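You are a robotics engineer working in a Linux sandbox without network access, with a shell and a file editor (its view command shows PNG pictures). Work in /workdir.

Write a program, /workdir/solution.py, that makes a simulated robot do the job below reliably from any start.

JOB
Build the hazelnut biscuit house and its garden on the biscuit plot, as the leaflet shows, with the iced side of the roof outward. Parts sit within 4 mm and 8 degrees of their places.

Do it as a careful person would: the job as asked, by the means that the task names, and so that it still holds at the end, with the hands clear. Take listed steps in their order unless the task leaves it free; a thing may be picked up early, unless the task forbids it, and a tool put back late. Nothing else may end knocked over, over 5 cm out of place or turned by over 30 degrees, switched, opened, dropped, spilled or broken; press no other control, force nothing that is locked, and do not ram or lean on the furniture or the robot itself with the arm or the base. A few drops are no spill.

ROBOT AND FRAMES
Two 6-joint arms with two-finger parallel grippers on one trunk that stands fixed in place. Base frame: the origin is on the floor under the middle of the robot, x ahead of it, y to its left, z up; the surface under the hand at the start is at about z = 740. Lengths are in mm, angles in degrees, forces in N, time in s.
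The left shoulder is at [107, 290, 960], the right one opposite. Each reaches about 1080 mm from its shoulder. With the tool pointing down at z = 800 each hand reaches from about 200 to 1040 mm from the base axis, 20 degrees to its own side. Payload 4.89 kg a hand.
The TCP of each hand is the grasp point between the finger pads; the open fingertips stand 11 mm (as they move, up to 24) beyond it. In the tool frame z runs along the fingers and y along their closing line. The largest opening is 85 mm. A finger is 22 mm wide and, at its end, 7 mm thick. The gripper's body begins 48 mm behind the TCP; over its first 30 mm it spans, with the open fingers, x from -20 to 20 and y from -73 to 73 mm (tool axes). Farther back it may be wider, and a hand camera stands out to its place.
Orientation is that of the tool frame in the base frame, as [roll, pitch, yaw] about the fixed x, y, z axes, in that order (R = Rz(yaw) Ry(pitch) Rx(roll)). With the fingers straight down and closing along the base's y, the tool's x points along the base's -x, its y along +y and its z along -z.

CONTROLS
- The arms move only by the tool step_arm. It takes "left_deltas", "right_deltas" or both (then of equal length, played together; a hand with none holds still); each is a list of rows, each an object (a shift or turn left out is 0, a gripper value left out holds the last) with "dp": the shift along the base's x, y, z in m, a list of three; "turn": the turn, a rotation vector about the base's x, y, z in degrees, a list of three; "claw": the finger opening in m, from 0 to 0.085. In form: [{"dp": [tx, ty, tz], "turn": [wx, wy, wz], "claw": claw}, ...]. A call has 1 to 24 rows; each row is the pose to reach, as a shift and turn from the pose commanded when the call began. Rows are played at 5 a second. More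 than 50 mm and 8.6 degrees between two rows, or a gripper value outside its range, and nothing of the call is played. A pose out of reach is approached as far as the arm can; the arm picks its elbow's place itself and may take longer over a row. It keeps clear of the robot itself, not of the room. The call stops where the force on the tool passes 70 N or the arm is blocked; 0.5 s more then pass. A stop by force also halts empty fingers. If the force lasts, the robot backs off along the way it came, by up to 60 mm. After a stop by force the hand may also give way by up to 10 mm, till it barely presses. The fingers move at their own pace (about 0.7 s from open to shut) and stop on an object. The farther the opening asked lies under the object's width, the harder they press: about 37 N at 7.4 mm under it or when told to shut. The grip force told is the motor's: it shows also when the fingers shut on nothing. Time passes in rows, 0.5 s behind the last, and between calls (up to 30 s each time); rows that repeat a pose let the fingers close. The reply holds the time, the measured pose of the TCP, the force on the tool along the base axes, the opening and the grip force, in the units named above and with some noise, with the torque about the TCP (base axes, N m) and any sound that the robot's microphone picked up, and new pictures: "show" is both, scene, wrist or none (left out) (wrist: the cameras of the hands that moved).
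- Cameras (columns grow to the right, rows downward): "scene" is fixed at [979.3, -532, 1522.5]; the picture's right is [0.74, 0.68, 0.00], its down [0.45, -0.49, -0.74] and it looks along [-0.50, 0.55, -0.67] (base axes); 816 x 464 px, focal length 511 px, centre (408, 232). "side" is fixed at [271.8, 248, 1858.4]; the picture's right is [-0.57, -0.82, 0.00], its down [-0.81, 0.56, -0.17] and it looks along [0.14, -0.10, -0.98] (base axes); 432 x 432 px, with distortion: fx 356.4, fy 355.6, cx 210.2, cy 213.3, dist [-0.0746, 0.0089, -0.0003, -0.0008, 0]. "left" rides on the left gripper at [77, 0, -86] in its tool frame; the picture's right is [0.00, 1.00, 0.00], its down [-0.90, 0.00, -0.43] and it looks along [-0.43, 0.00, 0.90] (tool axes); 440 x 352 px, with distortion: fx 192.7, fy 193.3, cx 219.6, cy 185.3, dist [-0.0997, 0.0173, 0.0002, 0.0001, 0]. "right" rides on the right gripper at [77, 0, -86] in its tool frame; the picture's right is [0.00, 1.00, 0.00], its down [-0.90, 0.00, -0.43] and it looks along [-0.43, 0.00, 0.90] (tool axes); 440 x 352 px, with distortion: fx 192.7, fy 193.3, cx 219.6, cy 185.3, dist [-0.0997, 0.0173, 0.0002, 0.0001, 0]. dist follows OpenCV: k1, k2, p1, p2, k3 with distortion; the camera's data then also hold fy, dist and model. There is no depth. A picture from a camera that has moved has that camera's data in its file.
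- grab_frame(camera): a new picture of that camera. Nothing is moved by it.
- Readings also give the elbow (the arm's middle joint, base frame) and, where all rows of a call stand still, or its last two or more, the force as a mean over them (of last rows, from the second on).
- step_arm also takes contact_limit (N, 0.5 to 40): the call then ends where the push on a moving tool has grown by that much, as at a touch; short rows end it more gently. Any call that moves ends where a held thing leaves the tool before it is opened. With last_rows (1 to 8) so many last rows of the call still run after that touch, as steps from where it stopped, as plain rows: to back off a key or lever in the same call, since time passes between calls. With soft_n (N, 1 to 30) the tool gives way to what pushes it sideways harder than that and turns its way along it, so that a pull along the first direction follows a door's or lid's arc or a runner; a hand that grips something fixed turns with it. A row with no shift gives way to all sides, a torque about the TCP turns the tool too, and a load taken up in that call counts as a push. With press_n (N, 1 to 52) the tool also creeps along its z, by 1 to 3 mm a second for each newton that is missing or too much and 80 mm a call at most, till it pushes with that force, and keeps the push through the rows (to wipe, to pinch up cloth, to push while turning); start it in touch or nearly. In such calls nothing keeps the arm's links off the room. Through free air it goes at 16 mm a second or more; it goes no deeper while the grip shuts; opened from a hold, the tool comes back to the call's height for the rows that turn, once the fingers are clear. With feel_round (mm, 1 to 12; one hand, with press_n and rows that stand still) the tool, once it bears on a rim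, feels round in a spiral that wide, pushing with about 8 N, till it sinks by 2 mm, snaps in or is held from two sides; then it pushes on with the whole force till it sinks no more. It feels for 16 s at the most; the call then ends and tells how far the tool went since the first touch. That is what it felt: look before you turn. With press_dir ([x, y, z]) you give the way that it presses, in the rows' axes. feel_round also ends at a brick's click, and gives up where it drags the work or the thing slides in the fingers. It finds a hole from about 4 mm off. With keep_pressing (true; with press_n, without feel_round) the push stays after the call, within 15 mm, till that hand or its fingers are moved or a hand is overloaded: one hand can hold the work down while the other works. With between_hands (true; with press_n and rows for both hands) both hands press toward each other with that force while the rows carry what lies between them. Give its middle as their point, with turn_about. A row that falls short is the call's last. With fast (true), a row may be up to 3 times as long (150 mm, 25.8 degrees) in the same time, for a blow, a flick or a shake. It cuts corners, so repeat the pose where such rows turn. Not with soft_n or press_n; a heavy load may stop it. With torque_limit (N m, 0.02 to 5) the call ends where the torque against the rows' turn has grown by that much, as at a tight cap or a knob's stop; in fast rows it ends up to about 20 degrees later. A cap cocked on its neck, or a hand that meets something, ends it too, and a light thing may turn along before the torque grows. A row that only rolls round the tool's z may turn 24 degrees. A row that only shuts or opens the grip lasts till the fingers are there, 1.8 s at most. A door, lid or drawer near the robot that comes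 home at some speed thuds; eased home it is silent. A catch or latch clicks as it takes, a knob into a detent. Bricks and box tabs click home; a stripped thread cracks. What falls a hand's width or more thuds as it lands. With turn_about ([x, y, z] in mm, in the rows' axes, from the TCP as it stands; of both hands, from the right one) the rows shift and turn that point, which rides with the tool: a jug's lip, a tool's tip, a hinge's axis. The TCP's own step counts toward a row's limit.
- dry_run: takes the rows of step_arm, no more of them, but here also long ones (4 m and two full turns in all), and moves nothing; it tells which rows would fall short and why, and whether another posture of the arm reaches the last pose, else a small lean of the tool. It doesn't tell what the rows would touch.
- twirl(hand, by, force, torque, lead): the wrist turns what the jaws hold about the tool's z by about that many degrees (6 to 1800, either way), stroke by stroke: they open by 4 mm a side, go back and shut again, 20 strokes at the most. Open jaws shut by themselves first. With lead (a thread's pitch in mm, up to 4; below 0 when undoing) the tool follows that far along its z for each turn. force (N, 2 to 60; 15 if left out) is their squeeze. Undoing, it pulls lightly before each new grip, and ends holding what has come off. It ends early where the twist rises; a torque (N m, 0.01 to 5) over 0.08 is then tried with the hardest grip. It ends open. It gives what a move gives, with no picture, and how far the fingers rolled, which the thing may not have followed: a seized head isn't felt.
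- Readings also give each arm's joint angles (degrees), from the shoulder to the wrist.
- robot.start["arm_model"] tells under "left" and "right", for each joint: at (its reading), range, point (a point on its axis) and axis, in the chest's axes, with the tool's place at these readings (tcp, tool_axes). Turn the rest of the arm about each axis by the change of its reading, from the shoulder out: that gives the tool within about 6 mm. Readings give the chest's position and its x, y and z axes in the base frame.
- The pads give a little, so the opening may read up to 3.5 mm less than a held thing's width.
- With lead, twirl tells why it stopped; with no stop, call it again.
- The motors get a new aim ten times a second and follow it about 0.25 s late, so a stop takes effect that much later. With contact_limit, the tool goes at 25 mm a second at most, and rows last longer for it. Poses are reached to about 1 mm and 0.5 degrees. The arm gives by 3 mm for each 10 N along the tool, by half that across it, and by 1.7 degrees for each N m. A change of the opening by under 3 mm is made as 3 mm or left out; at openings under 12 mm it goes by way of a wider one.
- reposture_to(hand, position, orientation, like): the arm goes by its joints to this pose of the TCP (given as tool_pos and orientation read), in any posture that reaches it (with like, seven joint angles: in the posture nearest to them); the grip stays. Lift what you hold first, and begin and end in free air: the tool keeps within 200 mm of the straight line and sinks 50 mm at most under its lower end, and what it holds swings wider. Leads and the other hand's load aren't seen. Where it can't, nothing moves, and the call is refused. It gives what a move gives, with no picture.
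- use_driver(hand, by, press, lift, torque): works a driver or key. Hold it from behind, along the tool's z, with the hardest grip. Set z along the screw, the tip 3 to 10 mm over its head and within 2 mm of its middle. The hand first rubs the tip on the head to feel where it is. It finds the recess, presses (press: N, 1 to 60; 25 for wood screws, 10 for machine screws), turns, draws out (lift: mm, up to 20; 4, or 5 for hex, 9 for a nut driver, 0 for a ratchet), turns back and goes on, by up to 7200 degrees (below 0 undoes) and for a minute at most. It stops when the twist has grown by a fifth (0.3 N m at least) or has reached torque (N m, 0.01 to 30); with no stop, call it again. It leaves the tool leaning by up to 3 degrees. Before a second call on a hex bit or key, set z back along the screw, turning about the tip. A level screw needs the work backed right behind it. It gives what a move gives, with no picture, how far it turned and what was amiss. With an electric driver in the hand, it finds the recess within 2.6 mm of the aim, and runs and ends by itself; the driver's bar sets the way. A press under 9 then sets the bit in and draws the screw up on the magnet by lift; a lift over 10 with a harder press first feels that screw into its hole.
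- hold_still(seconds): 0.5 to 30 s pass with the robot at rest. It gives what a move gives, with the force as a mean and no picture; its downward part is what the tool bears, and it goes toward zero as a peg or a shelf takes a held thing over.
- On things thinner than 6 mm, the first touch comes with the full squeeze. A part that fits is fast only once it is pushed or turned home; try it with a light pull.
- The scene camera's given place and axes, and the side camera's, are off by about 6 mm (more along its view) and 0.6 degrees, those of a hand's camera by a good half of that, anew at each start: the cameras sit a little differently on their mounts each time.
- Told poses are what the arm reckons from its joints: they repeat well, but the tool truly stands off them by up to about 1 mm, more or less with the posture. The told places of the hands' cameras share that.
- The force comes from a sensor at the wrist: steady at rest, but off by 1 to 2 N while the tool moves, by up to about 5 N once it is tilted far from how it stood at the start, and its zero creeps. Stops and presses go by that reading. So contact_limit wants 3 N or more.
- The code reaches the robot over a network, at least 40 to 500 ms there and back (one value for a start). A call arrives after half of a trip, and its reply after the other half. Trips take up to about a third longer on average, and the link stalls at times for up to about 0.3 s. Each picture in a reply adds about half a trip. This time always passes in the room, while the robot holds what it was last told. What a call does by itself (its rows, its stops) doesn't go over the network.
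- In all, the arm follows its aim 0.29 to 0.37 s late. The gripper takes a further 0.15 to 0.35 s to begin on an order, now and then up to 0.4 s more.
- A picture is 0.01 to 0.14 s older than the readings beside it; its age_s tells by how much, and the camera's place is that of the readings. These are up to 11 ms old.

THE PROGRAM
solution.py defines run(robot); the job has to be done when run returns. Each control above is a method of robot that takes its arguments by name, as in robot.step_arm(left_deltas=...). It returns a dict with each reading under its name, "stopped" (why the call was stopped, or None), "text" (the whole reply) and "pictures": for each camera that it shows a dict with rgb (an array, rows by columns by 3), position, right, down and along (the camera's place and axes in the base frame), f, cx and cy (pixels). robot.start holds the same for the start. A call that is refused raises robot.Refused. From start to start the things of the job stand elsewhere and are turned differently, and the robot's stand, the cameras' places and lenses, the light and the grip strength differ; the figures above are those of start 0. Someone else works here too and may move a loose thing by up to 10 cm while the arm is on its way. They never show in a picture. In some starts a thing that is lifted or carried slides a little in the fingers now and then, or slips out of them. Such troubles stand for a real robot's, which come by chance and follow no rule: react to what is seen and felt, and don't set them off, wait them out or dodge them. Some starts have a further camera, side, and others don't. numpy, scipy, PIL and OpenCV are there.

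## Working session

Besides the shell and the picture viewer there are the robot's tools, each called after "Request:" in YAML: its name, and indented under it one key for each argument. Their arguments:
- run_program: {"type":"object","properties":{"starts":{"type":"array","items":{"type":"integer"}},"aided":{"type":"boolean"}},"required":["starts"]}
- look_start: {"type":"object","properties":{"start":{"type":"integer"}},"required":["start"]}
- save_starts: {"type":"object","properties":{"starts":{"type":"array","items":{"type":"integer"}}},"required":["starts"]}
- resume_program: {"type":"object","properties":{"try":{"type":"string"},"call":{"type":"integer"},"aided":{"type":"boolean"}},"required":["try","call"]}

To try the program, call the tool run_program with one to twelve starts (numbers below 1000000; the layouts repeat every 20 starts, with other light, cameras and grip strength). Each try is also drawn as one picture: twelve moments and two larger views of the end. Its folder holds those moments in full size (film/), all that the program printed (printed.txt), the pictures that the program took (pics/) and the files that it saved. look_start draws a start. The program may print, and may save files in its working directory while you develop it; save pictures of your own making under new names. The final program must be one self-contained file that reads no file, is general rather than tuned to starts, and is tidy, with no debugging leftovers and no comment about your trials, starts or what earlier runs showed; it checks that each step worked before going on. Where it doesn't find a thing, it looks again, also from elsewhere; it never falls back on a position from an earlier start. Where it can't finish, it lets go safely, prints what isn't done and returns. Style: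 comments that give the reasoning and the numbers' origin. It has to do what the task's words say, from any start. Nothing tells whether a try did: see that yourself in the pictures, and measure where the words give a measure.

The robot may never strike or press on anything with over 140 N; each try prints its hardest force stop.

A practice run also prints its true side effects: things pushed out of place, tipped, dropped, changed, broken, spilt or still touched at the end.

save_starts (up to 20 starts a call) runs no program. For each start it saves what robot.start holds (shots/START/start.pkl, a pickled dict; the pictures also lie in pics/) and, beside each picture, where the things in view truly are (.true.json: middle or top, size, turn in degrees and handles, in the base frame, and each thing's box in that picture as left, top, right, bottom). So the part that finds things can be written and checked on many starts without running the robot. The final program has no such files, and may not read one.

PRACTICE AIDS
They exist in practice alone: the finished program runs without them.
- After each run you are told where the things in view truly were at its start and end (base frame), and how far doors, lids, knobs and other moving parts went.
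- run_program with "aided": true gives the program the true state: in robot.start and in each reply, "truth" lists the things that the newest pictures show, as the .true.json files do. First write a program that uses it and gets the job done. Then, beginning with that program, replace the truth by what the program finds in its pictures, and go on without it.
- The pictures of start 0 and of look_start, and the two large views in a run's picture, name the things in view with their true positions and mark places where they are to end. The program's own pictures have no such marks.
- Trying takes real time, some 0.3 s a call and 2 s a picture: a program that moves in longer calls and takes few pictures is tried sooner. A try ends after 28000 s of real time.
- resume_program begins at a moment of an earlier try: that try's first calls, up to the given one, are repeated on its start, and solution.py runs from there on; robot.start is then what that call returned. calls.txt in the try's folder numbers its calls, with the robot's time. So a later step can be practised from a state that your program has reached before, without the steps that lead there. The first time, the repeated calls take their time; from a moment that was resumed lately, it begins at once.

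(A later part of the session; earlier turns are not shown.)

```bash
cd /workdir/dev; ls; wc -l parts/*.py; cat mk.sh; cat parts/78_choose.py
```

```text
AB1.pkl
all.py
b1.py
b2.py
b3.py
b4.py
ba.py
bs.py
c1.py
c2.py
c3.py
c4.py
cal.py
ch.py
ck.py
col.pkl
cs.py
cs0.out
cs1.out
door3.pkl
dv.py
e1.py
e2.py
e3.py
e4.py
e5.py
e6.py
e7.py
ex_grip.py
ex_move.py
ex_resume.py
extra.py
fc.py
fg.py
fs.py
fs1.out
fs2.out
fsum.py
fv.py
gal.py
gal2.py
gal3.py
geo.py
gr.py
gr2.py
ho.py
lay.py
leaf.py
lg.sh
lib.py
m1.pkl
mk.sh
mm.pkl
mont.py
notes.py
o1.txt
o2.txt
ortho.py
parts
parts_bak_036
pf.py
pp.py
q1.pkl
rect.py
rs.py
show.py
sm.py
sub.py
t.py
t1.py
t10.py
t2.py
t3.py
t4.py
t5.py
t6.py
t7.py
t8.out
t8.py
t8a.out
t8b.out
t9.py
t_ch.py
why.py
wrap.py
   291 parts/10_geo.py
   134 parts/20_see.py
   157 parts/25_fit.py
   118 parts/30_world.py
   260 parts/40_arm.py
   366 parts/50_plan.py
   122 parts/60_scene.py
   199 parts/65_search.py
    91 parts/70_move.py
   268 parts/75_look.py
   208 parts/78_choose.py
   353 parts/80_build.py
  2567 total
#!/bin/bash
# mk.sh dev [extra file]: program + logging wrapper ; mk.sh : the program alone
cd /workdir/dev
if [ "$1" = dev ]; then (cat parts/*.py; sed "/^#EXTRA/r ${2:-/dev/null}" wrap.py) > ../solution.py; else cat parts/*.py > ../solution.py; fi
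python3 -m py_compile ../solution.py && wc -l ../solution.py

# ----------------------------------------------------------------------------- choosing holds

TIP_GAP = 5.0                                       # the opening with which the fingertips press on a part to slide it
Hold = collections.namedtuple("Hold", "merit hand grasp tool")


def best_first(holds):
    return sorted(holds, key=lambda hold: -hold.merit)


class Planner(Eyes):
    """Chooses among holds by merit, of which one point is worth about a millimetre more room for the fingers."""

    def __init__(self, robot):
        super().__init__(robot)
        self.failed = []                            # tool poses at which picking or placing has failed

    def failures(self, tool):
        """How often a hold much like this one has failed."""
        return sum(abs(tool - old)[:3, :3].max() < 0.15 and np.linalg.norm((tool - old)[:3, 3]) < 8
                   for old in self.failed)

    def placings(self, step, fallen=()):
        """The holds that fit at a part's place, with room to let go."""
        scene, holds, grasps = self.scene, [], placing_grasps(step)
        if fallen and step.kind not in RODS:        # as it lies, it may have to be taken at a slant
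            grasps += [Grasp(pinch.pose, pinch.width, pinch.merit - 8, pinch.open - pinch.width)
                       for pinch in face_pinches(step.kind) + edge_pinches(step.kind)]
        target, obstacles = part(step.kind, scene.plot @ step.release), scene.obstacles(fallen)
        for grasp, flip in itertools.product(grasps, symmetries(target)):
            tool = target.pose @ flip @ grasp.pose
            if tool[2, 2] > -0.5:
                continue
            room = min(obstacles.clearance(tool @ shift(z=-back), grasp.width + slack)
                       for back, slack in ((0, 0), (0, step.slack), (30, step.slack)))
            eye = carry(inverse(scene.plot) @ tool, (90, 0, 0))     # over the plot it sees more of it
            for hand in self.hands:
                if room >= 0 and self.usable(hand, tool, grasp.width, obstacles, 0):
                    merit = (grasp.merit + min(room, 4) - np.linalg.norm(eye[:2]) / 100
                             - 12 * tool[:3, 2] @ target.pose[:3, 2] - 3 * self.failures(tool)
                             - hand.strain(tool, moved(tool, (0, 0, step.entry + 45))))
                    holds += [Hold(merit, hand, grasp, tool)] * bool(np.isfinite(merit))
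        return best_first(holds)

    def picks(self, body, grasps):
        """The holds, of those given with their turned twins, that fit on a part where it is: (given, hold)."""
        obstacles, picks = self.scene.obstacles([body]), []
        for given, flip in itertools.product(grasps, symmetries(body)):
            grasp = given.turned(flip)
            tool = body.pose @ grasp.pose
            if tool[2, 2] > -0.45 or obstacles.clearance(tool, grasp.width) < 0.3:
                continue
            down, *above = (obstacles.clearance(grasp.backed(tool, by), grasp.open) for by in (0, 4, 18, 35))
            if min(down, *above) < 0.3:
                continue
            for hand in self.hands:
                if self.usable(hand, tool, grasp.open, obstacles, 0):
                    merit = (min(*above, 4) - 3 * self.failures(tool) + hand.sign * tool[1, 3] / 200
                             - hand.strain(tool, grasp.backed(tool, 60)))
                    picks += [(given, Hold(merit, hand, grasp, tool))] * bool(np.isfinite(merit))
        return picks

    def direct(self, bodies, placings):
        """The best spare part that one hand can both pick and place: (part, pick, placing), or None."""
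        choices = []
        for body in bodies:
            for given, pick in self.picks(body, list(dict.fromkeys(placing.grasp for placing in placings))):
                for placing in (p for p in placings if p.grasp is given and p.hand is pick.hand):
                    way = pick.hand.stance(placing.tool) - pick.hand.stance(pick.tool)
                    effort = (np.linalg.norm(way[:2]) + 3 * abs(way[5])) / 200
                    choices.append((placing.merit + pick.merit - effort, body, pick, placing))
        return max(choices, key=lambda choice: choice[0])[1:] if choices else None

    def rescues(self, body):
        """All holds that fit on a fallen part."""
        return best_first(pick._replace(merit=pick.merit + pick.grasp.merit - 4 * pick.tool[2, 2])
                          for _, pick in self.picks(body, rescue_grasps(body.kind)))

    def roomy_poses(self, body, offsets, headings):
        """Poses of a part laid flat at some offsets, the roomiest first and at least 25 mm apart."""
        scene, options, kept = self.scene, [], []
        obstacles = scene.among(scene.bodies([body]) + [part(scene.step.kind, scene.plot @ scene.step.place)])
        for heading in headings:
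            flat = turned_about_centre(laid_flat(body), (0, 0, heading))
            levels, costs = obstacles.crowding(carry(flat.pose, thinned(body.shape.core, 150)) + offsets[:, None])
            lifts = levels - carry(flat.pose, body.shape.points)[:, 2].min()
            costs = costs + np.linalg.norm(offsets, axis=1) / 30 + abs(heading) / 45
            options += [(costs[k], moved(flat.pose, offsets[k] + UP * lifts[k])) for k in np.argsort(costs)[:150]]
        for _, pose in sorted(options, key=lambda option: option[0]):
            if all(np.linalg.norm(np.hstack(between(pose, other))) > 25 for other in kept):
                kept.append(pose)
        return kept

    def would_serve(self, body, pose, placings):
        """Whether a fallen part could be picked up and placed if it lay at another pose."""
        actual, body.pose = body.pose, pose
        choice = self.relay(body, self.rescues(body), placings) or self.direct([body], placings)
        body.pose = actual
        return choice is not None

    def clearing(self, body, picks, placings):
        """How to put a cramped part back in its rack or at a roomy spot: (pick, the tool's pose there), or None."""
        obstacles = self.scene.obstacles([body])
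        slots = [slot.pose @ flip for slot in self.scene.slots(body.kind) for flip in symmetries(body)
                 if all(other.distance(carry(slot.pose, slot.shape.core)).min() > 0 for other in obstacles.bodies)]
        spots = self.roomy_poses(body, grid(span(300, 10), span(300, 10), [0]), (0, -45, 45, -90, 90))
        for pose in slots + spots[:20]:
            for pick in picks[:20]:
                tool = pose @ pick.grasp.pose
                if (tool[2, 2] < -0.45 and self.usable(pick.hand, tool, pick.grasp.open, obstacles, 0)
                        and pick.hand.strain(tool) < 4):
                    if self.would_serve(body, pose, placings):
                        return pick, tool
                    break
        return None

    def sliding(self, body, placings):
        """How shut fingers can press on a part and slide it to a better spot: (hand, tool, shift), or None."""
        obstacles, everything = self.scene.obstacles([body]), self.scene.obstacles()
        core, rim = (carry(body.pose, thinned(points, 150)) for points in (body.shape.core, body.shape.points))
        offsets = np.array([(x, y, 0) for radius in (20, 45, 75, 110) for x, y in ring(0, 0, radius, 24)])
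        swept = rim + UP + offsets[:, None, None] * np.linspace(0, 1, 20)[:, None, None]
        gaps = np.array([other.distance(swept).min(2) for other in obstacles.bodies])
        free = (gaps > np.minimum(gaps[..., :1], 0) - 0.8).all((0, 2))
        # If it is hemmed in all round, a short drag may still change how it lies.
        poses = self.roomy_poses(body, offsets[free] if free.any() else offsets[:24] / 2, (0,))[:10]
        spots = core[np.argsort(np.linalg.norm(core - core.mean(0), axis=1))[np.array([0, 1, 3, 6]) * len(core) // 10]]
        leans = [(0, 0)] + ring(0, 0, 25, 8) + ring(0, 0, 45, 8)
        for pose in sorted(poses, key=lambda pose: not self.would_serve(body, pose, placings)):
            by = (body.at(pose).centre - body.centre) * (1, 1, 0)
            # Best with the fingers side by side to the way, so that a rod lies between their tips.
            headings = np.degrees(np.arctan2(by[1], by[0])) + np.array([0, 180, 90, -90, 45, -45])
            for lean, spot, heading, hand in itertools.product(leans, spots, headings, self.hands):
                tool = stance_poses([*spot, *lean, heading])[0] @ shift(z=-SHUT_TIP - 6)
                if (all(self.usable(hand, moved(tool, by * share), TIP_GAP, obstacles, 1) for share in (0, 0.3, 0.6, 1))
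                        and everything.clearance(tool @ shift(z=-12), TIP_GAP) > 0 and hand.strain(tool) < 4):
                    return hand, tool, by
        return None

    def relay(self, body, picks, placings):
        """How one hand picks up a fallen part and the other takes it over: (pick, give, take, placing), or None."""
        pairs = [(pick, placing.grasp.turned(flip), placing) for pick in picks[:60] for placing in placings[:150]
                 for flip in symmetries(body) if pick.hand is not placing.hand]
        pairs = [(pick, grasp, placing) for pick, grasp, placing in pairs
                 if -0.75 < pick.grasp.pose[:3, 2] @ grasp.pose[:3, 2] < 0.7]        # 45 to 140 degrees apart
        pairs.sort(key=lambda pair: -pair[0].merit - pair[2].merit / 2)
        room = functools.lru_cache(None)(room_beside)
        for least in (6, 3):
            fitting = (pair for pair in pairs[:4000] if room(pair[0].grasp, pair[1]) >= least)
            for pick, grasp, placing in itertools.islice(fitting, 12):
                pose = self.meeting(body, pick, grasp, placing)
                if pose is not None:
                    return (pick, pick._replace(tool=pose @ pick.grasp.pose),
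                            Hold(0, placing.hand, grasp, pose @ grasp.pose), placing)
        return None

    def meeting(self, body, pick, grasp, placing):
        """The part's pose for a handover: low over a free spot, each hand leaning in from its own side."""
        giver, taker, obstacles = pick.hand, placing.hand, self.scene.obstacles([body])
        heights, hazard = obstacles.heights(15), obstacles.hazards()
        a, b = pick.grasp.pose[:3, 2], grasp.pose[:3, 2]
        middle, across = unit(a + b), unit(a - b)
        own = frame(body.shape.centre, np.c_[across, np.cross(middle, across), middle])
        upright = frame(axes=[[0, taker.sign, 0], [taker.sign, 0, 0], [0, 0, -1]])
        outline = thinned(body.shape.points, 80)
        cloud = np.vstack([outline] + [carry(g.pose, gripper_points(g.open)[::4]) for g in (pick.grasp, grasp)])
        spots, options = grid(np.arange(380, 760, 40), span(400, 40), [0]), []
        for roll, pitch, yaw in itertools.product(span(15, 15), span(20, 20), span(70, 35)):
            pose = turn(z=yaw) @ turn(roll) @ turn(y=pitch) @ upright @ inverse(own)
            points = carry(pose, cloud) + spots[:, None]
            cells = obstacles.cells(points)
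            lifts = (heights[cells] + 22 - points[..., 2]).max(1)
            costs = ((lifts + points[:, :80, 2].min(1) - TABLE) / 25 + hazard[cells][:, :80].mean(1)
                     + cdist(spots[:, :2], [pick.tool[:2, 3], placing.tool[:2, 3]]).sum(1) / 300
                     + (abs(roll) + abs(pitch) + abs(yaw) / 2) / 40)
            options += [(costs[k], moved(pose, spots[k] + (0, 0, lifts[k]))) for k in np.argsort(costs)[:30]]
        for _, pose in sorted(options, key=lambda option: option[0])[:500:2]:
            give, take = pose @ pick.grasp.pose, pose @ grasp.pose
            if (giver.strain(give) < 3 and taker.strain(take) < 3
                    and apart(giver.figure(giver.solve(give)), taker.figure(taker.solve(take))) > 20
                    and all(self.usable(hand, tool @ shift(z=-back), 40, obstacles, 8)
                            for hand, tool in ((giver, give), (taker, take)) for back in (0, 100))
                    and self.can_meet(giver, give, taker, take)):
                return pose
        return None

    def can_meet(self, giver, give, taker, take):
        """Asks the robot whether its parked arms can come to these poses, one after the other."""
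        def line(hand, pose):
            return list(stance_poses(np.linspace(hand.stance(), hand.stance(pose), 9)[1:]))

        first = line(giver, give) + [give] * 9
        second = [taker.pose] * 8 + line(taker, take @ shift(z=-70)) + [take]
        return "fall short" not in self.robot.dry_run(**giver.rows(first), **taker.rows(second))["text"]


def room_beside(give, take):
    """The least gap between two hands on one part, as the one comes and the other leaves."""
    def gap(standing, width, moving, ways):
        hand = [Body("hand", shape, standing.pose) for shape in gripper_shapes(round(width))]
        near = Obstacles(hand, -1e4, np.zeros((1, 3)))
        return min(near.clearance(moving.backed(moving.pose, by), moving.open) for by in ways)

    least = gap(give, give.width, take, (0,))
    return least if least < 3 else min(least, gap(give, give.width, take, (15, 35)),
                                       gap(take, take.width, give, (0, 12, 30)))
```

```bash
cd /workdir/dev; cat parts/80_build.py; cat parts/75_look.py
```

```text
# ----------------------------------------------------------------------------- building

# Where to try, across and along the pads, after landing on a rim.  Slots are 1 mm wider than the
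# panels and their tabs are chamfered lengthwise; the rods have half a millimetre all round.
PANEL_PROBES = [(0, 0), (0, 0), (0.7, 0), (-0.7, 0), (0, 1.2), (0, -1.2), (1.4, 0), (-1.4, 0), (0.9, 1.5),
                (-0.9, -1.5), (0.9, -1.5), (-0.9, 1.5), (2.1, 0), (-2.1, 0), (0, 3), (0, -3), (0, 0)]
ROD_PROBES = [(0, 0), (0, 1.1), (0, -1.1), (0.9, 0.55), (-0.9, -0.55), (0.9, -0.55), (-0.9, 0.55), (0, 0),
              *ring(0, 0, 2.0, 10), (0, 0), *ring(0, 0, 3.0, 14)]
# The squeeze that is enough for the hollow wafer rods, and how far under their width the jaws may be asked.
GRIPS = {"roll": (0.75, 1.3), "chimney": (1.9, 1.6)}


class Builder(Planner):
    """Picks and places the parts."""

    def grip(self, hand, kind, grasp):
        """Closes the jaws a little more at each try, till they hold the part lightly.

        Asked a millimetre under a thing's width they give 2 to 5 N.  From about 1.4 mm on they may
        give eight times that, and biscuit dents at 27 N: so only weak jaws are asked for more.
        """
        # The pads end short of the tips, and these are 4 mm farther apart: that tells on a flat part's edges.
        edgewise = grasp.width > RODS.get(kind, 7.0)
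        enough, most = GRIPS.get(kind, (3.0, 7.5 if edgewise else 3.5))
        under, last = 1.0, -1.0
        hand.fingers(grasp.width - 0.65)            # this squares the part up; askew it would count as wider
        while True:
            hand.fingers(min(grasp.open, grasp.width + 7))
            hand.fingers(grasp.width - under)
            if hand.squeeze < last + 0.5:           # the first tries also push the part to the middle
                under += 0.5 if edgewise and hand.squeeze < 0.3 else 0.25
            last = hand.squeeze
            if last > enough or under > most:
                hand.firmness = last
                return last > enough / 2 and hand.opening < grasp.width + 3

    def close_on(self, hand, grasp, body, probes=(0,)):
        """Goes in along a grasp's approach and grips; where a finger lands on something, it tries a little aside."""
        above, tool = hand.pose, body.pose @ grasp.pose
        for aside in probes:
            goal = tool @ shift(y=aside)
            hand.feel((grasp.backed(goal, 9), 20), (goal, 20 if len(probes) == 1 else 10), limit=4)
            if np.linalg.norm((hand.pose - goal)[:3, 3]) < 2:
                break
            hand.straight(above, speed=40)
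        else:
            raise Trouble(f"the fingers met something on their way to the {body.kind}")
        if not self.grip(hand, body.kind, grasp):
            hand.fingers(grasp.open)
            hand.straight(above)
            raise Trouble(f"the {body.kind} was not gripped")
        # The pads square the part up; only within their plane does it stay as it stood.
        meant = inverse(grasp.pose)
        by, spin = between(meant, inverse(hand.pose) @ body.pose)
        hand.load, hand.home = part(body.kind, moved(meant, by * (1, 0, 1), spin * (0, 1, 0))), hand.pose

    def seize(self, hold, body):
        """Looks closely at a part in a rack, or at a loose one, then comes down on it and grips it."""
        scene, (_, hand, grasp, tool) = self.scene, hold
        rack, entry = scene.rack_of(body)
        self.failed.append(tool)
        views = self.close_views(hand, tool, grasp.open)
        if not views:
            raise Trouble(f"there is no view of the {body.kind}")
        fit = self.fit_spare(views, body)
        if fit.support < 0.3:
            if entry is not None and self.rack_has_moved(rack):
                raise Trouble("the rack has been moved")
            raise Astray(f"the {body.kind} is not where it was", body)
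        seen, obstacles = body.at(fit.pose), scene.among(scene.bodies([body]))
        if entry is None:
            body.pose = seen.pose = settled(seen, obstacles).pose
        elif body.kind == "roof" and icing(views, seen, obstacles.bodies) < -0.05:
            entry.pose = entry.pose @ turn(z=180)
            raise Trouble("the roof panel faces the other way")
        tool = seen.pose @ grasp.pose
        if obstacles.clearance(tool, grasp.open) < -1:
            why = f"there is no room for the fingers at the {body.kind}"
            raise Trouble(why) if entry is None else Astray(why, body)
        self.travel(hand, grasp.backed(tool, grasp.stand_off(body.kind)), grasp.open)
        self.close_on(hand, grasp, seen, (0, 1, -1, 2, -2, 3.2, -3.2) if entry is None else (0,))
        self.failed.pop()
        scene.take(body)

    def pick(self, hold, body):
        """Grips a part and lifts it: straight up, unless it lies under something."""
        hand, loose = hold.hand, body in self.scene.loose
        self.seize(hold, body)
        obstacles, points = self.scene.obstacles(), carry(hand.held.pose, body.shape.points)

        def room(way):
            return way[2] + sum(min(3.0, obstacles.clearance(moved(hand.pose, by * way), hand.opening),
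                                    *(other.distance(points + by * way).min() for other in obstacles.bodies))
                                for by in (5, 12, 22, 35))

        ways = [UP, -hand.pose[:3, 2]] + [unit(np.append(aside, 1)) for aside in ring(0, 0, 1, 8)]
        hand.straight(moved(hand.pose, (max(ways, key=room) if loose else UP) * max(hand.depth + 13, 30)), speed=60)

    def hand_over(self, choice, placings):
        """Passes a held part to the other hand, planning anew if it has swung in the fingers; gives the placing."""
        for _ in range(3):
            _, give, take, placing = choice
            giver, taker, kind = give.hand, take.hand, give.hand.load.kind
            self.bring(giver, give.tool)
            views = self.close_views(taker, take.tool, take.grasp.open)
            fit = self.fit_held(views, giver) if views else None
            if fit is None or credence(fit) < 0.55:
                raise Trouble(f"the {kind} is not clearly seen in the hand")
            giver.load.pose, tool = inverse(giver.pose) @ fit.pose, fit.pose @ take.grasp.pose
            grasp = give.grasp.turned(inverse(give.grasp.pose @ giver.load.pose))
            if np.linalg.norm(between(take.tool, tool)[1]) < 12 and room_beside(grasp, take.grasp) > 1:
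                above = take.grasp.backed(tool, take.grasp.stand_off(kind))
                taker.straight(above @ shift(z=-15), above, claw=take.grasp.open)
                self.close_on(taker, take.grasp, giver.held)
                giver.fingers(grasp.open)
                clear = grasp.backed(giver.pose, grasp.stand_off(kind) + 10)
                giver.straight(clear, clear @ shift(z=-70), speed=80)
                return placing
            self.park(taker)
            choice = self.relay(giver.held, [give._replace(grasp=grasp)], placings)
            if choice is None:
                break
        raise Trouble(f"the {kind} cannot be handed over as it hangs")

    def fetch(self, step):
        """Gets a spare part into a hand so that it can be placed; fallen ones first, as they lie in the way."""
        scene = self.scene
        spares = [body for body in scene.spares() if body.kind == step.kind]
        fallen = sorted((body for body in spares if body in scene.loose), key=lambda body: -body.centre[2])[:1]
        placings = self.placings(step, fallen)
        self.make_room(part(step.kind, scene.plot @ step.release), 4 if placings else 35, fallen)
        choice = self.direct(fallen or spares, placings)
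        if choice is None and fallen:
            body = fallen[0]
            for hand in self.hands:
                self.park(hand)
            passing = self.relay(body, self.rescues(body), placings)
            if passing is not None:
                self.pick(passing[0], body)
                return self.hand_over(passing, placings)
            self.make_room(body, 30, fallen)
            if scene.ground()[1].distance(body.centre) > 35:        # off the plot it can wait till its like are used
                choice = self.direct([spare for spare in spares if spare is not body], self.placings(step))
            if choice is None:
                self.move_aside(body, placings)
                raise Astray(f"no hold fits on the {body.kind} as it lies", body)
        if choice is None:
            raise Trouble(f"no hold fits on the {step.kind}")
        body, pick, placing = choice
        self.pick(pick, body)
        return placing

    def make_room(self, body, margin, spared):
        """Moves other fallen parts away from a part or a place."""
        scene = self.scene
        for other in scene.loose:
            own = [step for step in STEPS if step.kind == other.kind and step not in scene.built]
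            if own and other not in spared and other.distance(carry(body.pose, body.shape.points)).min() < margin:
                self.move_aside(other, self.placings(own[0], [other]))

    def move_aside(self, body, placings):
        """Lays a loose part down at a better spot, or slides it there; that ends the try, as it has to be seen anew."""
        for hand in self.hands:
            self.park(hand)
        choice = self.clearing(body, self.rescues(body), placings)
        if choice is not None:
            pick, spot = choice
            self.pick(pick, body)
            pick.hand.home = spot
            raise Trouble(f"the {body.kind} has to be laid down at a better spot")
        choice = self.sliding(body, placings)
        if choice is not None:
            self.slide(body, *choice)
            raise Astray(f"the {body.kind} had to be slid to a better spot", body)

    def slide(self, body, hand, tool, by):
        """Presses lightly on a part with the fingertips and draws it along; rubber grips it better than the table."""
        self.travel(hand, tool @ shift(z=-25), TIP_GAP)
        hand.feel((tool @ shift(z=-5), 20), (tool @ shift(z=10), 8), limit=3)
        start, rows = hand.pose, int(np.linalg.norm(by) / 6) + 1
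        hand.follow([moved(start, by * k / rows) for k in range(rows + 1)], press_n=4, press_dir=[0, 0, -1])
        body.pose = moved(body.pose, (hand.pose - start)[:3, 3] * (1, 1, 0))
        hand.straight(moved(hand.pose, UP * 30), speed=60)

    def insert(self, hand, step, target):
        """Lowers the held part into its place; where it lands on a rim, it tries a little to the side."""
        out, shut, guessed, nearly = self.scene.plot[:3, :3] @ step.way_out, hand.opening, 0.0, 0
        # The camera of the other hand can tell how a panel sits in the fingers, but the dark door
        # hardly shows against them.
        watched = step.kind not in RODS and step.kind != "door"

        def left():
            # A roof panel that lands on its pegs gives way by prying the jaws apart, 2.4 mm for each one.
            pried = 2.4 * max(hand.opening - shut, 0) if step.kind == "roof" else 0
            return (hand.held.pose - target)[:3, 3] @ out + pried

        for a, b in ROD_PROBES if step.kind in RODS else PANEL_PROBES:
            goal = target @ inverse(hand.load.pose)
            if self.scene.obstacles().clearance(goal, shut) < -4:
                raise Trouble(f"the {step.kind} has slid too far in the fingers")
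            goal = moved(goal, a * goal[:3, 1] + b * unit(np.cross(goal[:3, 1], out)))
            # Slowly where the rim would be met, since a hard touch pushes the part up between the pads.
            hand.feel((moved(goal, out * (step.entry + 3)), 20), (moved(goal, out * (step.entry - 2.5)), 5),
                      (moved(goal, -out * (1.5 + min(abs(guessed), 3))), 12), limit=3)
            if left() < min(2.0, step.entry / 4) or step.entry == 0:
                return
            if step.kind == "roof":
                hand.straight(moved(hand.pose, out * (step.entry + 4)), speed=40)
                self.watch(hand)
                continue
            measured = watched and self.watch(hand)
            if not measured and left() > step.entry - 2.5:
                # Taken for the rim, the touch tells how far the part has slid.
                guessed += left() - step.entry
                hand.load.pose = inverse(hand.pose) @ moved(hand.held.pose, out * (step.entry - left()))
            elif 2 < left() < step.entry - 2.5:
                hand.feel((moved(hand.pose, -out * (left() + 1)), 10), limit=8)
                if measured:
                    self.watch(hand)
            # If it stops twice in its slot, just short of home, the look after letting go decides.
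            nearly += left() < min(6.5, step.entry - 2.5)
            if left() < 2.5 or nearly > 1:
                return
            hand.straight(moved(hand.pose, out * max(step.entry + 3 - left(), 12)), speed=40)
        raise Trouble(f"the {step.name} does not go in")

    def let_go(self, hand, slack):
        """Opens just a little, lest the fingers push a neighbour, and draws back along them."""
        depth, other = hand.depth, self.other(hand)
        hand.fingers(hand.opening + slack)
        if not other.parked and self.way(other, other.rest, 85) is not None:
            self.park(other)                        # it has been watching from close by
        hand.straight(hand.pose @ shift(z=-depth - 12), speed=40)

    def put_down(self, hand):
        """Sets a held part down where it was gripped, or under that spot, and counts it as lost."""
        try:
            hand.straight(moved(hand.pose, UP * (hand.depth + 20)), speed=60)
            self.bring(hand, moved(hand.home, UP * 30))
        except Astray:
            raise
        except Trouble as trouble:
            print(f"Setting the {hand.load.kind} down where the hand is: {trouble}.")
        lowest = carry(hand.held.pose, hand.load.shape.points)[:, 2].min()
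        hand.feel((moved(hand.pose, UP * (TABLE - lowest)), 15), limit=3)
        self.scene.lost.append(hand.held)
        self.let_go(hand, 7)

    def free_hands(self):
        """After a trouble: takes the empty hands out of the way, the higher one first, and sets down what is held."""
        for hand in sorted(self.hands, key=lambda hand: (hand.load is not None, -hand.pose[2, 3])):
            if hand.load is not None:
                self.put_down(hand)
            if hand.opening < 78:
                hand.fingers(hand.opening + 5)
            self.back_off(hand)
            if not self.other(hand).parked:
                self.park(hand)

    def build(self, step):
        """One step of the leaflet; it counts as done only if the part is then seen at its place."""
        scene, plan = self.scene, step.after(self.scene.built)
        _, hand, grasp, tool = self.fetch(plan)
        # The symmetric twin of the place that suits this hold, and the part as that twin sees it.
        target = inverse(scene.plot) @ tool @ inverse(grasp.pose)
        hand.load.pose = min((hand.load.pose @ flip for flip in symmetries(hand.load)),
< truncated lines 268-360 >
...poses, claw=None):
        """Pictures from those of the poses that the hand can take, each raised if need be."""
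        self.park(self.other(hand))
        obstacles, views = self.scene.obstacles(), []
        for pose in poses:
            for raised in (moved(pose, (0, 0, lift)) for lift in (0, 15, 30, 50, 80)):
                if self.usable(hand, raised, claw or hand.opening, obstacles, 12):
                    way = self.way(hand, raised, claw)
                    if way is not None and self.passable(hand, paced(way, 200)):
                        hand.along(way, 200, claw)
                        views.append(hand.view())
                        break
        return views

    def look_about(self, target, distance, lean, bearing=0):
        """Pictures of a place from above and from four sides, by the hand that has more of them in reach."""
        obstacles, poses = self.scene.obstacles(), {hand: [] for hand in self.hands}
        for hand, spin in itertools.product(self.hands, [(0, 0)] + arc(0, 0, lean, bearing + np.arange(0, 360, 90))):
            options = (viewpoint(target, distance + more, heading, share * np.array(spin))
                       for share, more in ((1, 0), (1, 60), (0.6, 30)) for heading in (0, -50, 50, -100, 100))
            poses[hand] += itertools.islice(
                (pose for pose in options if self.usable(hand, pose, 85, obstacles, 19) and hand.strain(pose) < 4), 1)
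        hand = max(self.hands, key=lambda hand: len(poses[hand]) + hand.sign * target[1] / 1000)
        return self.views(hand, poses[hand], 85)

    def close_views(self, hand, tool, claw):
        """Pictures from either side of a tool pose, and from further spots till there are two."""
        side = 1 if carry(inverse(tool), hand.pose[:3, 3])[1] > 0 else -1
        views = []
        for x, y, z in ((-35, 45, -60), (-35, -45, -60), (-35, 0, -70), (-35, 90, -80), (-35, -90, -80), (0, 0, -120)):
            if len(views) < 2:
                views += self.views(hand, [tool @ shift(x, side * y, z)], claw)
        return views

    def survey(self):
        """Finds the plot and the racks, first in the start's pictures, then in others from high up."""
        scene = self.scene
        views = [hand.view(self.robot.start["pictures"][hand.side]) for hand in self.hands]
        for ahead, bearing in ((520, 0), (680, 35), (None, -35)):
            scene.plot, _ = locate(views, [Body("plot", BISCUIT, np.eye(4))], plot_pattern(), PLOT_TOP)
            scene.racks = [locate(views, parts, parts_pattern(parts), RACK_FLOOR)[0] for parts in scene.packed]
            # The parked left arm then keeps its distance from the wall.
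            self.hands[1].rest_at(np.clip(scene.boards()[:, 1].max() + 65, PARKING - 40, PARKING))
            try:
                for index in (1, 0):
                    self.calibrate(self.hands[index])
                    self.survey_rack(index, bearing)
                return
            except Trouble as trouble:
                if ahead is None:
                    raise
                print(f"Looking again: {trouble}.")
            views = [view for hand in self.hands for view in self.views(
                hand, stance_poses([(ahead, hand.sign * y, TABLE + 350, 0, 0, 0) for y in (70, 330)]), 85)]

    def calibrate(self, hand):
        """Finds how the camera sits on a hand, from views of the plot at several headings and leans."""
        scene = self.scene
        poses = [viewpoint(scene.plot[:3, 3], *pose) for pose in (
            (270, -90, (0, 0)), (260, -45, (-20, 0)), (260, 0, (0, -20)), (210, 0, (0, 0)),
            (260, 45, (20, 0)), (270, 90, (0, 0)))]
        views = self.views(hand, poses)
        plot = scene.ground()[:1]
        fit = Fit(views, plot, scene.bodies(plot), scene.plot)
        # A hand's camera is told to within some 4 mm and 0.4 degrees.
        fit.refine((9, 9, 0, 0, 0, 5), (8, 5, 3, 2, 1.5), mount=(4, 4, 4, 0.6, 0.6, 0.6))
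        if len(views) < 3 or fit.support < 0.7:
            raise Trouble("the plot is not clearly seen")
        hand.mount = hand.mount @ nudge(fit.step[6:])
        scene.plot = levelled(fit.pose, PLOT_TOP)
        hand.tint = hand.tint + colour_cast(views, scene.bodies())

    def fit_rack(self, views, index):
        """The fit of all parts in a rack; its wood is too like the table's to go by."""
        scene = self.scene
        stock = scene.stock(index)
        fit = Fit(views, stock, scene.bodies(stock), scene.racks[index])
        return fit.search(span(12, 2), span(12, 2), [0], [0], [0], span(3, 1)).refine((3, 3, 1.5, 0, 0, 1))

    def survey_rack(self, index, bearing):
        """Measures a rack with the hand on its side, and sees which way the roof panels face."""
        scene = self.scene
        rack = scene.racks[index]
        across = (turn(z=bearing) @ rack)[:2, 1]
        views = self.views(self.hands[index], [viewpoint(carry(rack, (0, 0, 40)), 250, 0, lean * across)
                                               for lean in (-26, 26)])
        fit = self.fit_rack(views, index) if views else None
        if fit is None or fit.support < 0.35:
            raise Trouble("a rack is not clearly seen")
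        scene.racks[index] = levelled(fit.change() @ rack, RACK_FLOOR)
        for entry, roof in zip(scene.packed[index], scene.stock(index)):
            if roof.kind == "roof" and icing(views, roof, scene.bodies([roof])) < 0:
                entry.pose = entry.pose @ turn(z=180)

    def rack_has_moved(self, index):
        """Seeks a rack round its place, since someone may have shifted it."""
        scene, old = self.scene, self.scene.racks[index]
        views = self.look_about(old[:3, 3], 300, 25)
        pattern = parts_pattern(scene.packed[index])
        if not views or not pattern:
            return False
        before = self.fit_rack(views, index)
        scene.racks[index], _ = locate(views, scene.packed[index], pattern, RACK_FLOOR, old)
        after = self.fit_rack(views, index)
        if after.support > max(before.support + 0.15, 0.5):
            new = levelled(after.change() @ scene.racks[index], RACK_FLOOR)
        else:
            new = levelled(before.change() @ old, RACK_FLOOR) if before.support > 0.5 else old
        scene.racks[index] = new if np.linalg.norm(np.hstack(between(old, new))) > 3 else old
        return scene.racks[index] is new and new is not old

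    def sight_plot(self, views, screens=()):
        """Takes the plot's pose as these views have it, since the arms' reckonings differ by a millimetre or two.

        False if they should show a good length of its edges and do not.
        """
        scene = self.scene
        plot = scene.ground()[:1]
        fit = Fit(views, plot, scene.bodies(plot) + list(screens), scene.plot)
        fit.refine((3, 3, 1, 0.15, 0.15, 1), (5, 3, 2, 1.5))
        if fit.seen > 40 and fit.support >= 0.5:
            scene.plot = levelled(fit.pose, PLOT_TOP)
        return fit.seen <= 40 or fit.support >= 0.5

    def seek_plot(self):
        """Seeks the plot round its place, since someone may have shifted it."""
        scene = self.scene
        for distance, bearing in ((300, 0), (370, 45)):
            old, views = scene.plot, self.look_about(scene.plot[:3, 3], distance, 22, bearing)
            if self.sight_plot(views):
                return
            scene.plot, _ = locate(views, [Body("plot", BISCUIT, np.eye(4))], plot_pattern(), PLOT_TOP, old)
            if self.sight_plot(views):
                return
            scene.plot = old
        raise Trouble("the plot is not found")

    def fit_spare(self, views, body):
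        """The fit of a spare part near the pose that it is believed to have."""
        others = self.scene.bodies([body])
        if body in self.scene.loose:                # at most it has been nudged along the table
            fit = Fit(views, [body], others, frame(body.centre))
            return fit.search(span(6, 1), span(6, 1), [0], [0], [0], span(6, 3)).refine((3, 3, 0.7, 0.5, 0.5, 3))
        if body.kind == "roll":
            fit = Fit(views, [body], others)
            return fit.search(span(4, 1), span(4, 1), span(6, 2), [0], [0], [0]).refine((1.5, 1.5, 3, 1, 1, 0))
        fit = Fit(views, [body], others, body.pose @ shift(z=np.min(body.shape.points[:, 2])))
        if body.kind in RODS:
            return fit.search(span(5, 1), span(5, 1), [0], [0], [0], [0]).refine((2, 2, 1, 1, 1, 1))
        # A panel stands upright between its rails or leans on one of them.
        fit.search(span(6, 1), span(4, 1), [0], [-16, -13, -10, 0, 10, 13, 16], [0], [0])
        return fit.refine((3, 2, 1, 3 if fit.step[3] else 0.5, 0.5, 0.7))

    def fit_held(self, views, hand):
        """The fit of a part in a hand; it may have slid along the pads and swung about the line between them."""
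        load, *gripper = hand.bodies()
        others, fits = self.scene.bodies() + gripper, []
        pinch = hand.pose @ shift(z=fingertip(hand.opening) - min(hand.depth / 2, 12))
        for swing in span(45, 15):
            fit = Fit(views, [load.at(pinch @ turn(y=swing) @ inverse(pinch) @ load.pose)], others, pinch)
            fit.search(span(14, 2), span(1.5, 1.5), span(14, 2), [0], span(7.5, 2.5), [0])
            fits.append(fit.refine((3, 1.5, 3, 2, 4, 2), (4, 3, 2, 1.5)))
        return max(fits, key=worth)

    def review(self, views, newest=None):
        """Counts those built parts as lost that the views do not show at their places."""
        scene = self.scene
        for step, body in zip(list(scene.built), scene.house()):
            fit = Fit(views, [body], scene.bodies([body]))
            if step is newest:                      # it may have stuck on its way in
                out = step.way_out @ step.place[:3, :3] * (step.entry + 1.5)
                fit.search(*(np.linspace(0, far, int(abs(far) / 1.5) + 1) for far in out), [0], [0], [0])
            fit.refine((2, 2, 2, 2, 2, 0 if body.kind in ("post", "roll") else 2))
            if step is newest:
                amiss = fit.seen < 15 or fit.support < 0.45 or not sits(body.at(fit.pose), body.pose)
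            else:
                amiss = fit.seen > 15 + body.shape.radius and fit.support < 0.25    # a glimpse edge on tells nothing
            if amiss or (body.kind == "roof" and icing(views, body, scene.bodies([body]), 0.45) < -0.05):
                print(f"The {step.name} is not seen at its place.")
                del scene.built[step]
                scene.lost.append(body)

    def find(self, body, rounds):
        """Searches for a lost part round its last place, and at later rounds further off."""
        scene = self.scene
        places = [body.centre[:2]] + [body.centre[:2] + offset for offset in ring(0, 0, 230, 6)] * (rounds > 0)
        for place in places:
            views = self.look_about((*place, PLOT_TOP), 270, 30, 45 * rounds)
            if len(views) < 3:
                continue
            self.sight_plot(views)
            hints = [body] + scene.haunts(body.kind)
            fit = search(views, body.kind, scene.among(scene.bodies()), place, 170, hints)
            if credence(fit) < 0.3:
                continue
            seen = body.at(fit.pose)
            scene.lost.append(seen)                 # so that the hand keeps clear of it while it looks closer
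            try:
                views += self.look_about(seen.centre, 180, 35, 45 * rounds + 45)
            finally:
                scene.lost.remove(seen)
            fit = search(views, body.kind, scene.among(scene.bodies()), seen.centre, 100, hints + [seen])
            if credence(fit) > (0.65 if body.kind == "chimney" else 0.5) and fit.seen > 60:    # rails look like it
                return self.accept(views, body, body.at(fit.pose))
        raise Trouble(f"the {body.kind} is not found")

    def accept(self, views, lost, seen):
        """Takes a part that has been found into the scene: as built if it sits at a place of its kind."""
        scene = self.scene
        if seen.kind == "roof" and icing(views, seen, scene.bodies()) < 0:
            seen = seen.at(seen.pose @ turn(z=180))
        scene.lost.remove(lost)
        for step in STEPS:
            if step.kind == seen.kind and step not in scene.built and sits(seen, scene.plot @ step.place):
                scene.built[step] = step.place
                return
        scene.loose.append(settled(seen, scene.among(scene.bodies())))

    def lookout(self, hand):
        """The other hand's way to a pose from which it sees the held part well, or None."""
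        watcher, load = self.other(hand), hand.held
        obstacles, screens = self.scene.obstacles(), self.scene.bodies() + hand.bodies()[1:]
        points = carry(load.pose, thinned(load.shape.points, 60))
        options = []
        for distance, lean, bearing in itertools.product((210, 270, 330), (30, 44, 58), ring(0, 0, 1, 18)):
            lean = lean * np.array(bearing)
            eye = carry(viewpoint(load.centre, distance, 0, lean), CAMERA[:3, 3])
            sight = points - eye
            seen = np.mean(first_hits(screens, eye, unit(sight))[0] > np.linalg.norm(sight, axis=1) - 1)
            facing = abs(unit(load.centre - eye) @ load.pose[:3, 1])
            options.append((seen * facing * (250 / distance) ** 0.5, distance, lean))
        for _, distance, lean in sorted(options, key=lambda option: -option[0]):
            for heading in (0, -45, 45, -90, 90):
                pose = viewpoint(load.centre, distance, heading, lean)
                if self.usable(watcher, pose, 85, obstacles, 19) and self.elbow_room(watcher, pose) > 60:
                    way = self.way(watcher, pose, room=45)
                    if way is not None:
                        return way
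        return None

    def watch(self, hand):
        """Measures with the other hand's camera how a panel has slid and turned between the pads."""
        scene, watcher = self.scene, self.other(hand)
        if watcher.parked:
            way = self.lookout(hand)
            if way is None:
                return False
            watcher.along(way, 250)
        view, plot = watcher.view(), scene.ground()[:1]
        # The two arms disagree by a millimetre or so; the plot is the mark that they share.
        fit = Fit([view], plot, scene.bodies(plot) + hand.bodies())
        fit.refine((0,) * 6, (5, 3, 2, 1.5), mount=(1.5, 1.5, 1.5, 0.2, 0.2, 0.2))
        view.mount = view.mount @ nudge(fit.step[6:])
        load, *gripper = hand.bodies()
        fit = Fit([view], [load], scene.bodies() + gripper, hand.pose @ shift(z=SHUT_TIP - 12))
        fit.search(span(8, 2), [0], np.arange(-12, hand.depth, 1.5), [0], span(24, 3), [0])
        fit.refine((2, 0.3, 3, 0.3, 3, 0.3))
        if fit.support < 0.6 or fit.seen < 20:
            return False
        hand.load.pose = inverse(hand.pose) @ fit.pose
        return True
```

```bash
cd /workdir/dev; python notes.py '046*' 2>&1 | cut -c1-1500 | head -60; cat t.py
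```

```text
046_start501
80 left wall:
144 right wall:
202 doorway gable:
261 window gable:
328 door:
396 left roof panel:
461 right roof panel: DROP@bring F57(z765 y1.0) Rr17.6/0.5, SLIP F69(z765 y1.0) Rr17.6/0.5,
796 ridge roll: DROP@lift F86(z762 y0.9)
919 chimney:
963 left fir foot: SLIP F108(z764 y1.0) Rl55.0/0.5, SLIP F120(z764 y1.0) Rl52.0/0.5,
1366 right fir foot:
1436 left fir crown: DROP@bring F145(z752 y0.8) Rl76.0/-0.5,
1691 right fir crown:
1767 left side fence:
1828 right side fence: DROP@bring F174(z780 y0.0)
2044 left front fence: DROP@ins F196(z770 y0.0)
2153 right front fence: DROP@lift F208(z768 y0.1)
2332 left gate post:
2401 right gate post: The house and its garden are built
046_start504
72 left wall: DROP@bring F27(z763 y1.0) Rr65.0/0.,
301 right wall:
371 doorway gable: DROP@ins F54(z819 y0.0)
452 window gable: DROP@ins F67(z819 y0.0)
543 door: DROP@bring F79(z744 y1.0) Rl28.0/0.,
758 left roof panel: DROP@bring F98(z771 y0.9) Rr17.6/0.5, SLIP F110(z771 y0.9) Rr17.6/0.5, MET may not lie as it was seen F122(z771 y0.9) Rr17.6/-0.5, MET Rr83.2/0.5, a move was refused row 1 steps farther than a row can; nothing moved F136(z771 y0.9) Rr83.2/0.5, MET may not lie as it was seen F148(z771 y0.9) Rr83.2/-0.5, SLIP F160(z770 y0.9) Rr83.2/-0.5, SLIP F172(z771 y0.9) Rr83.2/-0.5, arm fell short F188(z788 y0.8) may not lie as it was seen F198(z788 y0.8)
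1900 right roof panel: DROP@ins F222(z763 y1.0) Rr17.6/0.5,
2109 ridge roll:
2143 chimney:
2186 left fir foot: SLIP F251(z776 y0.2)
2317 right fir foot: DROP@ins F268(z778 y0.0)
2412 left fir crown:
2473 right fir crown: DROP@bring F285(z794 y0.0)
2630 left side fence: DROP@bring F302(z748 y1.0) Rl41.0/0.,
2893 right side fence: DROP@bring F322(z775 y0.2)
3059 left front fence: DROP@bring F339(z768 y0.0)
3200 right front fence:
3247 left gate post:
3300 right gate post: DROP@ins F367(z778 y0.0) The house and its garden are built
046_start508
68 left wall:
130 right wall: DROP@ins F34(z788 y0.0)
207 doorway gable:
270 window gable: DROP@bring F51(z814 y0.0)
420 door: DROP@bring F68(z778 y0.0)
514 left roof panel: DROP@lift F80(z796 y0.0)
656 right roof panel:
703 ridge roll: DROP@bring F102(z746 y0.8)
816 chimney: DROP@bring F115(z825 y0.0)
940 left fir foot: DROP@ins F133(z779 y0.0)
1018 right fir foot: SLIP F145(z776 y0.2) SLIP F157(z761 y1.0) Rl42.0/0.,
1286 left fir crown:
1335 right fir crown: DROP@bring F184(z799 y0.0)
1421 left side fence: DROP@bring F196(z748 y1.0) Rl60.0/0.,
1636 right side fence:
1692 left front fence: DROP@bring F220(z770 y0.0)
1779 right front fence: DROP@bring F232(z764 y1.0) Rr60.0/0.5,
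2018 left gate post:
2069 right gate post: DROP@bring F257(z746 y0.6) R0 had to be slid to a better spot F267(z746 y1.0) R0 RELOC F279(z754 y1.0) may not lie as it was seen F289(z754 y1.0) Rl12.0/0., The house and its garden are built
from dv import *
import traceback
E,b,body,step=case('046s512:406')
print(body.centre,body.pose[:3,:3])
P=b.placings(step,[body]); R=b.rescues(body); print(len(P),len(R))
try:
    print(b.direct([body],P) is not None)
    x=b.relay(body,R,P); print(x and [h.tool[:3,2:] for h in x])
except Trouble: traceback.print_exc()
```

```bash
cd /workdir/dev; sed -n 260,353p parts/80_build.py; sed -n 1,20p parts/75_look.py
```

```text
    def build(self, step):
        """One step of the leaflet; it counts as done only if the part is then seen at its place."""
        scene, plan = self.scene, step.after(self.scene.built)
        _, hand, grasp, tool = self.fetch(plan)
        # The symmetric twin of the place that suits this hold, and the part as that twin sees it.
        target = inverse(scene.plot) @ tool @ inverse(grasp.pose)
        hand.load.pose = min((hand.load.pose @ flip for flip in symmetries(hand.load)),
                             key=lambda pose: abs((pose @ grasp.pose)[:3, :3] - np.eye(3)).sum())
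        above = scene.plot[:3, :3] @ step.way_out * (plan.entry + max(hand.depth + 5, 16))
        try:
            self.bring(hand, moved(scene.plot @ target @ inverse(hand.load.pose), above))
            in_sight = self.sight_plot([hand.view()], [hand.held])
            if in_sight:
                self.insert(hand, plan, scene.plot @ target)
        except Trouble as trouble:
            self.failed += [tool] * (not isinstance(trouble, Astray))      # a slip is no fault of the hold
            raise
        if not in_sight:
            self.put_down(hand)
            self.seek_plot()
            raise Trouble("the plot was not where it should be")
        tool = hand.pose
        scene.built[step] = step.place
        self.let_go(hand, plan.slack)
        self.review(self.close_views(hand, tool, grasp.open), step)

    def check(self, bearing):
        """Looks at all that is built from four sides."""
        views = self.look_about(carry(self.scene.plot, (0, 0, 30)), 270, 38, bearing)
        self.sight_plot(views)
        self.review(views)

    def work(self):
        """Does the leaflet's steps in their order; a part that falls is found and picked up again."""
        scene, tries, upset, checked = self.scene, collections.Counter(), False, False

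        def attempt(task, most):
            tries[task] += 1
            if tries[task] > most:
                raise Stuck
            return tries[task] - 1

        while True:
            step = scene.step
            try:
                if upset:
                    attempt(("free", step), 40)
                    self.free_hands()
                    upset = False
                if scene.lost:
                    self.find(scene.lost[-1], attempt((scene.lost[-1], tries[step]), 3))
                elif step is not None:
                    fallen = [body for body in scene.loose if body.kind == step.kind]
                    if attempt(step, 15) % 4 == 3 and fallen:
                        raise Astray(f"the {step.kind} may not lie as it was seen", fallen[0])
                    self.build(step)
                    checked = False
                elif not checked:
                    self.check(45 + 45 * attempt("check", 6))
                    checked = True
                else:
                    return
            except Trouble as trouble:
                print(f"{'Last check' if step is None else step.name.capitalize()}: {trouble}.")
                if isinstance(trouble, Astray):
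                    scene.mislay(trouble.body)
                upset = True

    def withdraw(self):
        """Sets down what is still held and takes both hands away."""
        for _ in range(3):
            try:
                if any(hand.load is not None for hand in self.hands):
                    self.free_hands()
                for hand in self.hands:
                    self.park(hand)
                return
            except Trouble as trouble:
                print(f"Withdrawing: {trouble}.")


def run(robot):
    builder = Builder(robot)
    try:
        builder.survey()
        builder.work()
    except Stuck:
        print("Giving up after repeated tries.")
    except Trouble as trouble:
        print(f"Giving up: {trouble}.")
    builder.withdraw()
    missing = [step.name for step in STEPS if step not in builder.scene.built]
    print("Not done: " + ", ".join(missing) + "." if missing else "The house and its garden are built.")

# ----------------------------------------------------------------------------- looking

class Eyes(Arms):
    """Takes pictures and brings the scene up to date with them."""

    def views(self, hand, poses, claw=None):
        """Pictures from those of the poses that the hand can take, each raised if need be."""
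        self.park(self.other(hand))
        obstacles, views = self.scene.obstacles(), []
        for pose in poses:
            for raised in (moved(pose, (0, 0, lift)) for lift in (0, 15, 30, 50, 80)):
                if self.usable(hand, raised, claw or hand.opening, obstacles, 12):
                    way = self.way(hand, raised, claw)
                    if way is not None and self.passable(hand, paced(way, 200)):
                        hand.along(way, 200, claw)
                        views.append(hand.view())
                        break
        return views
```

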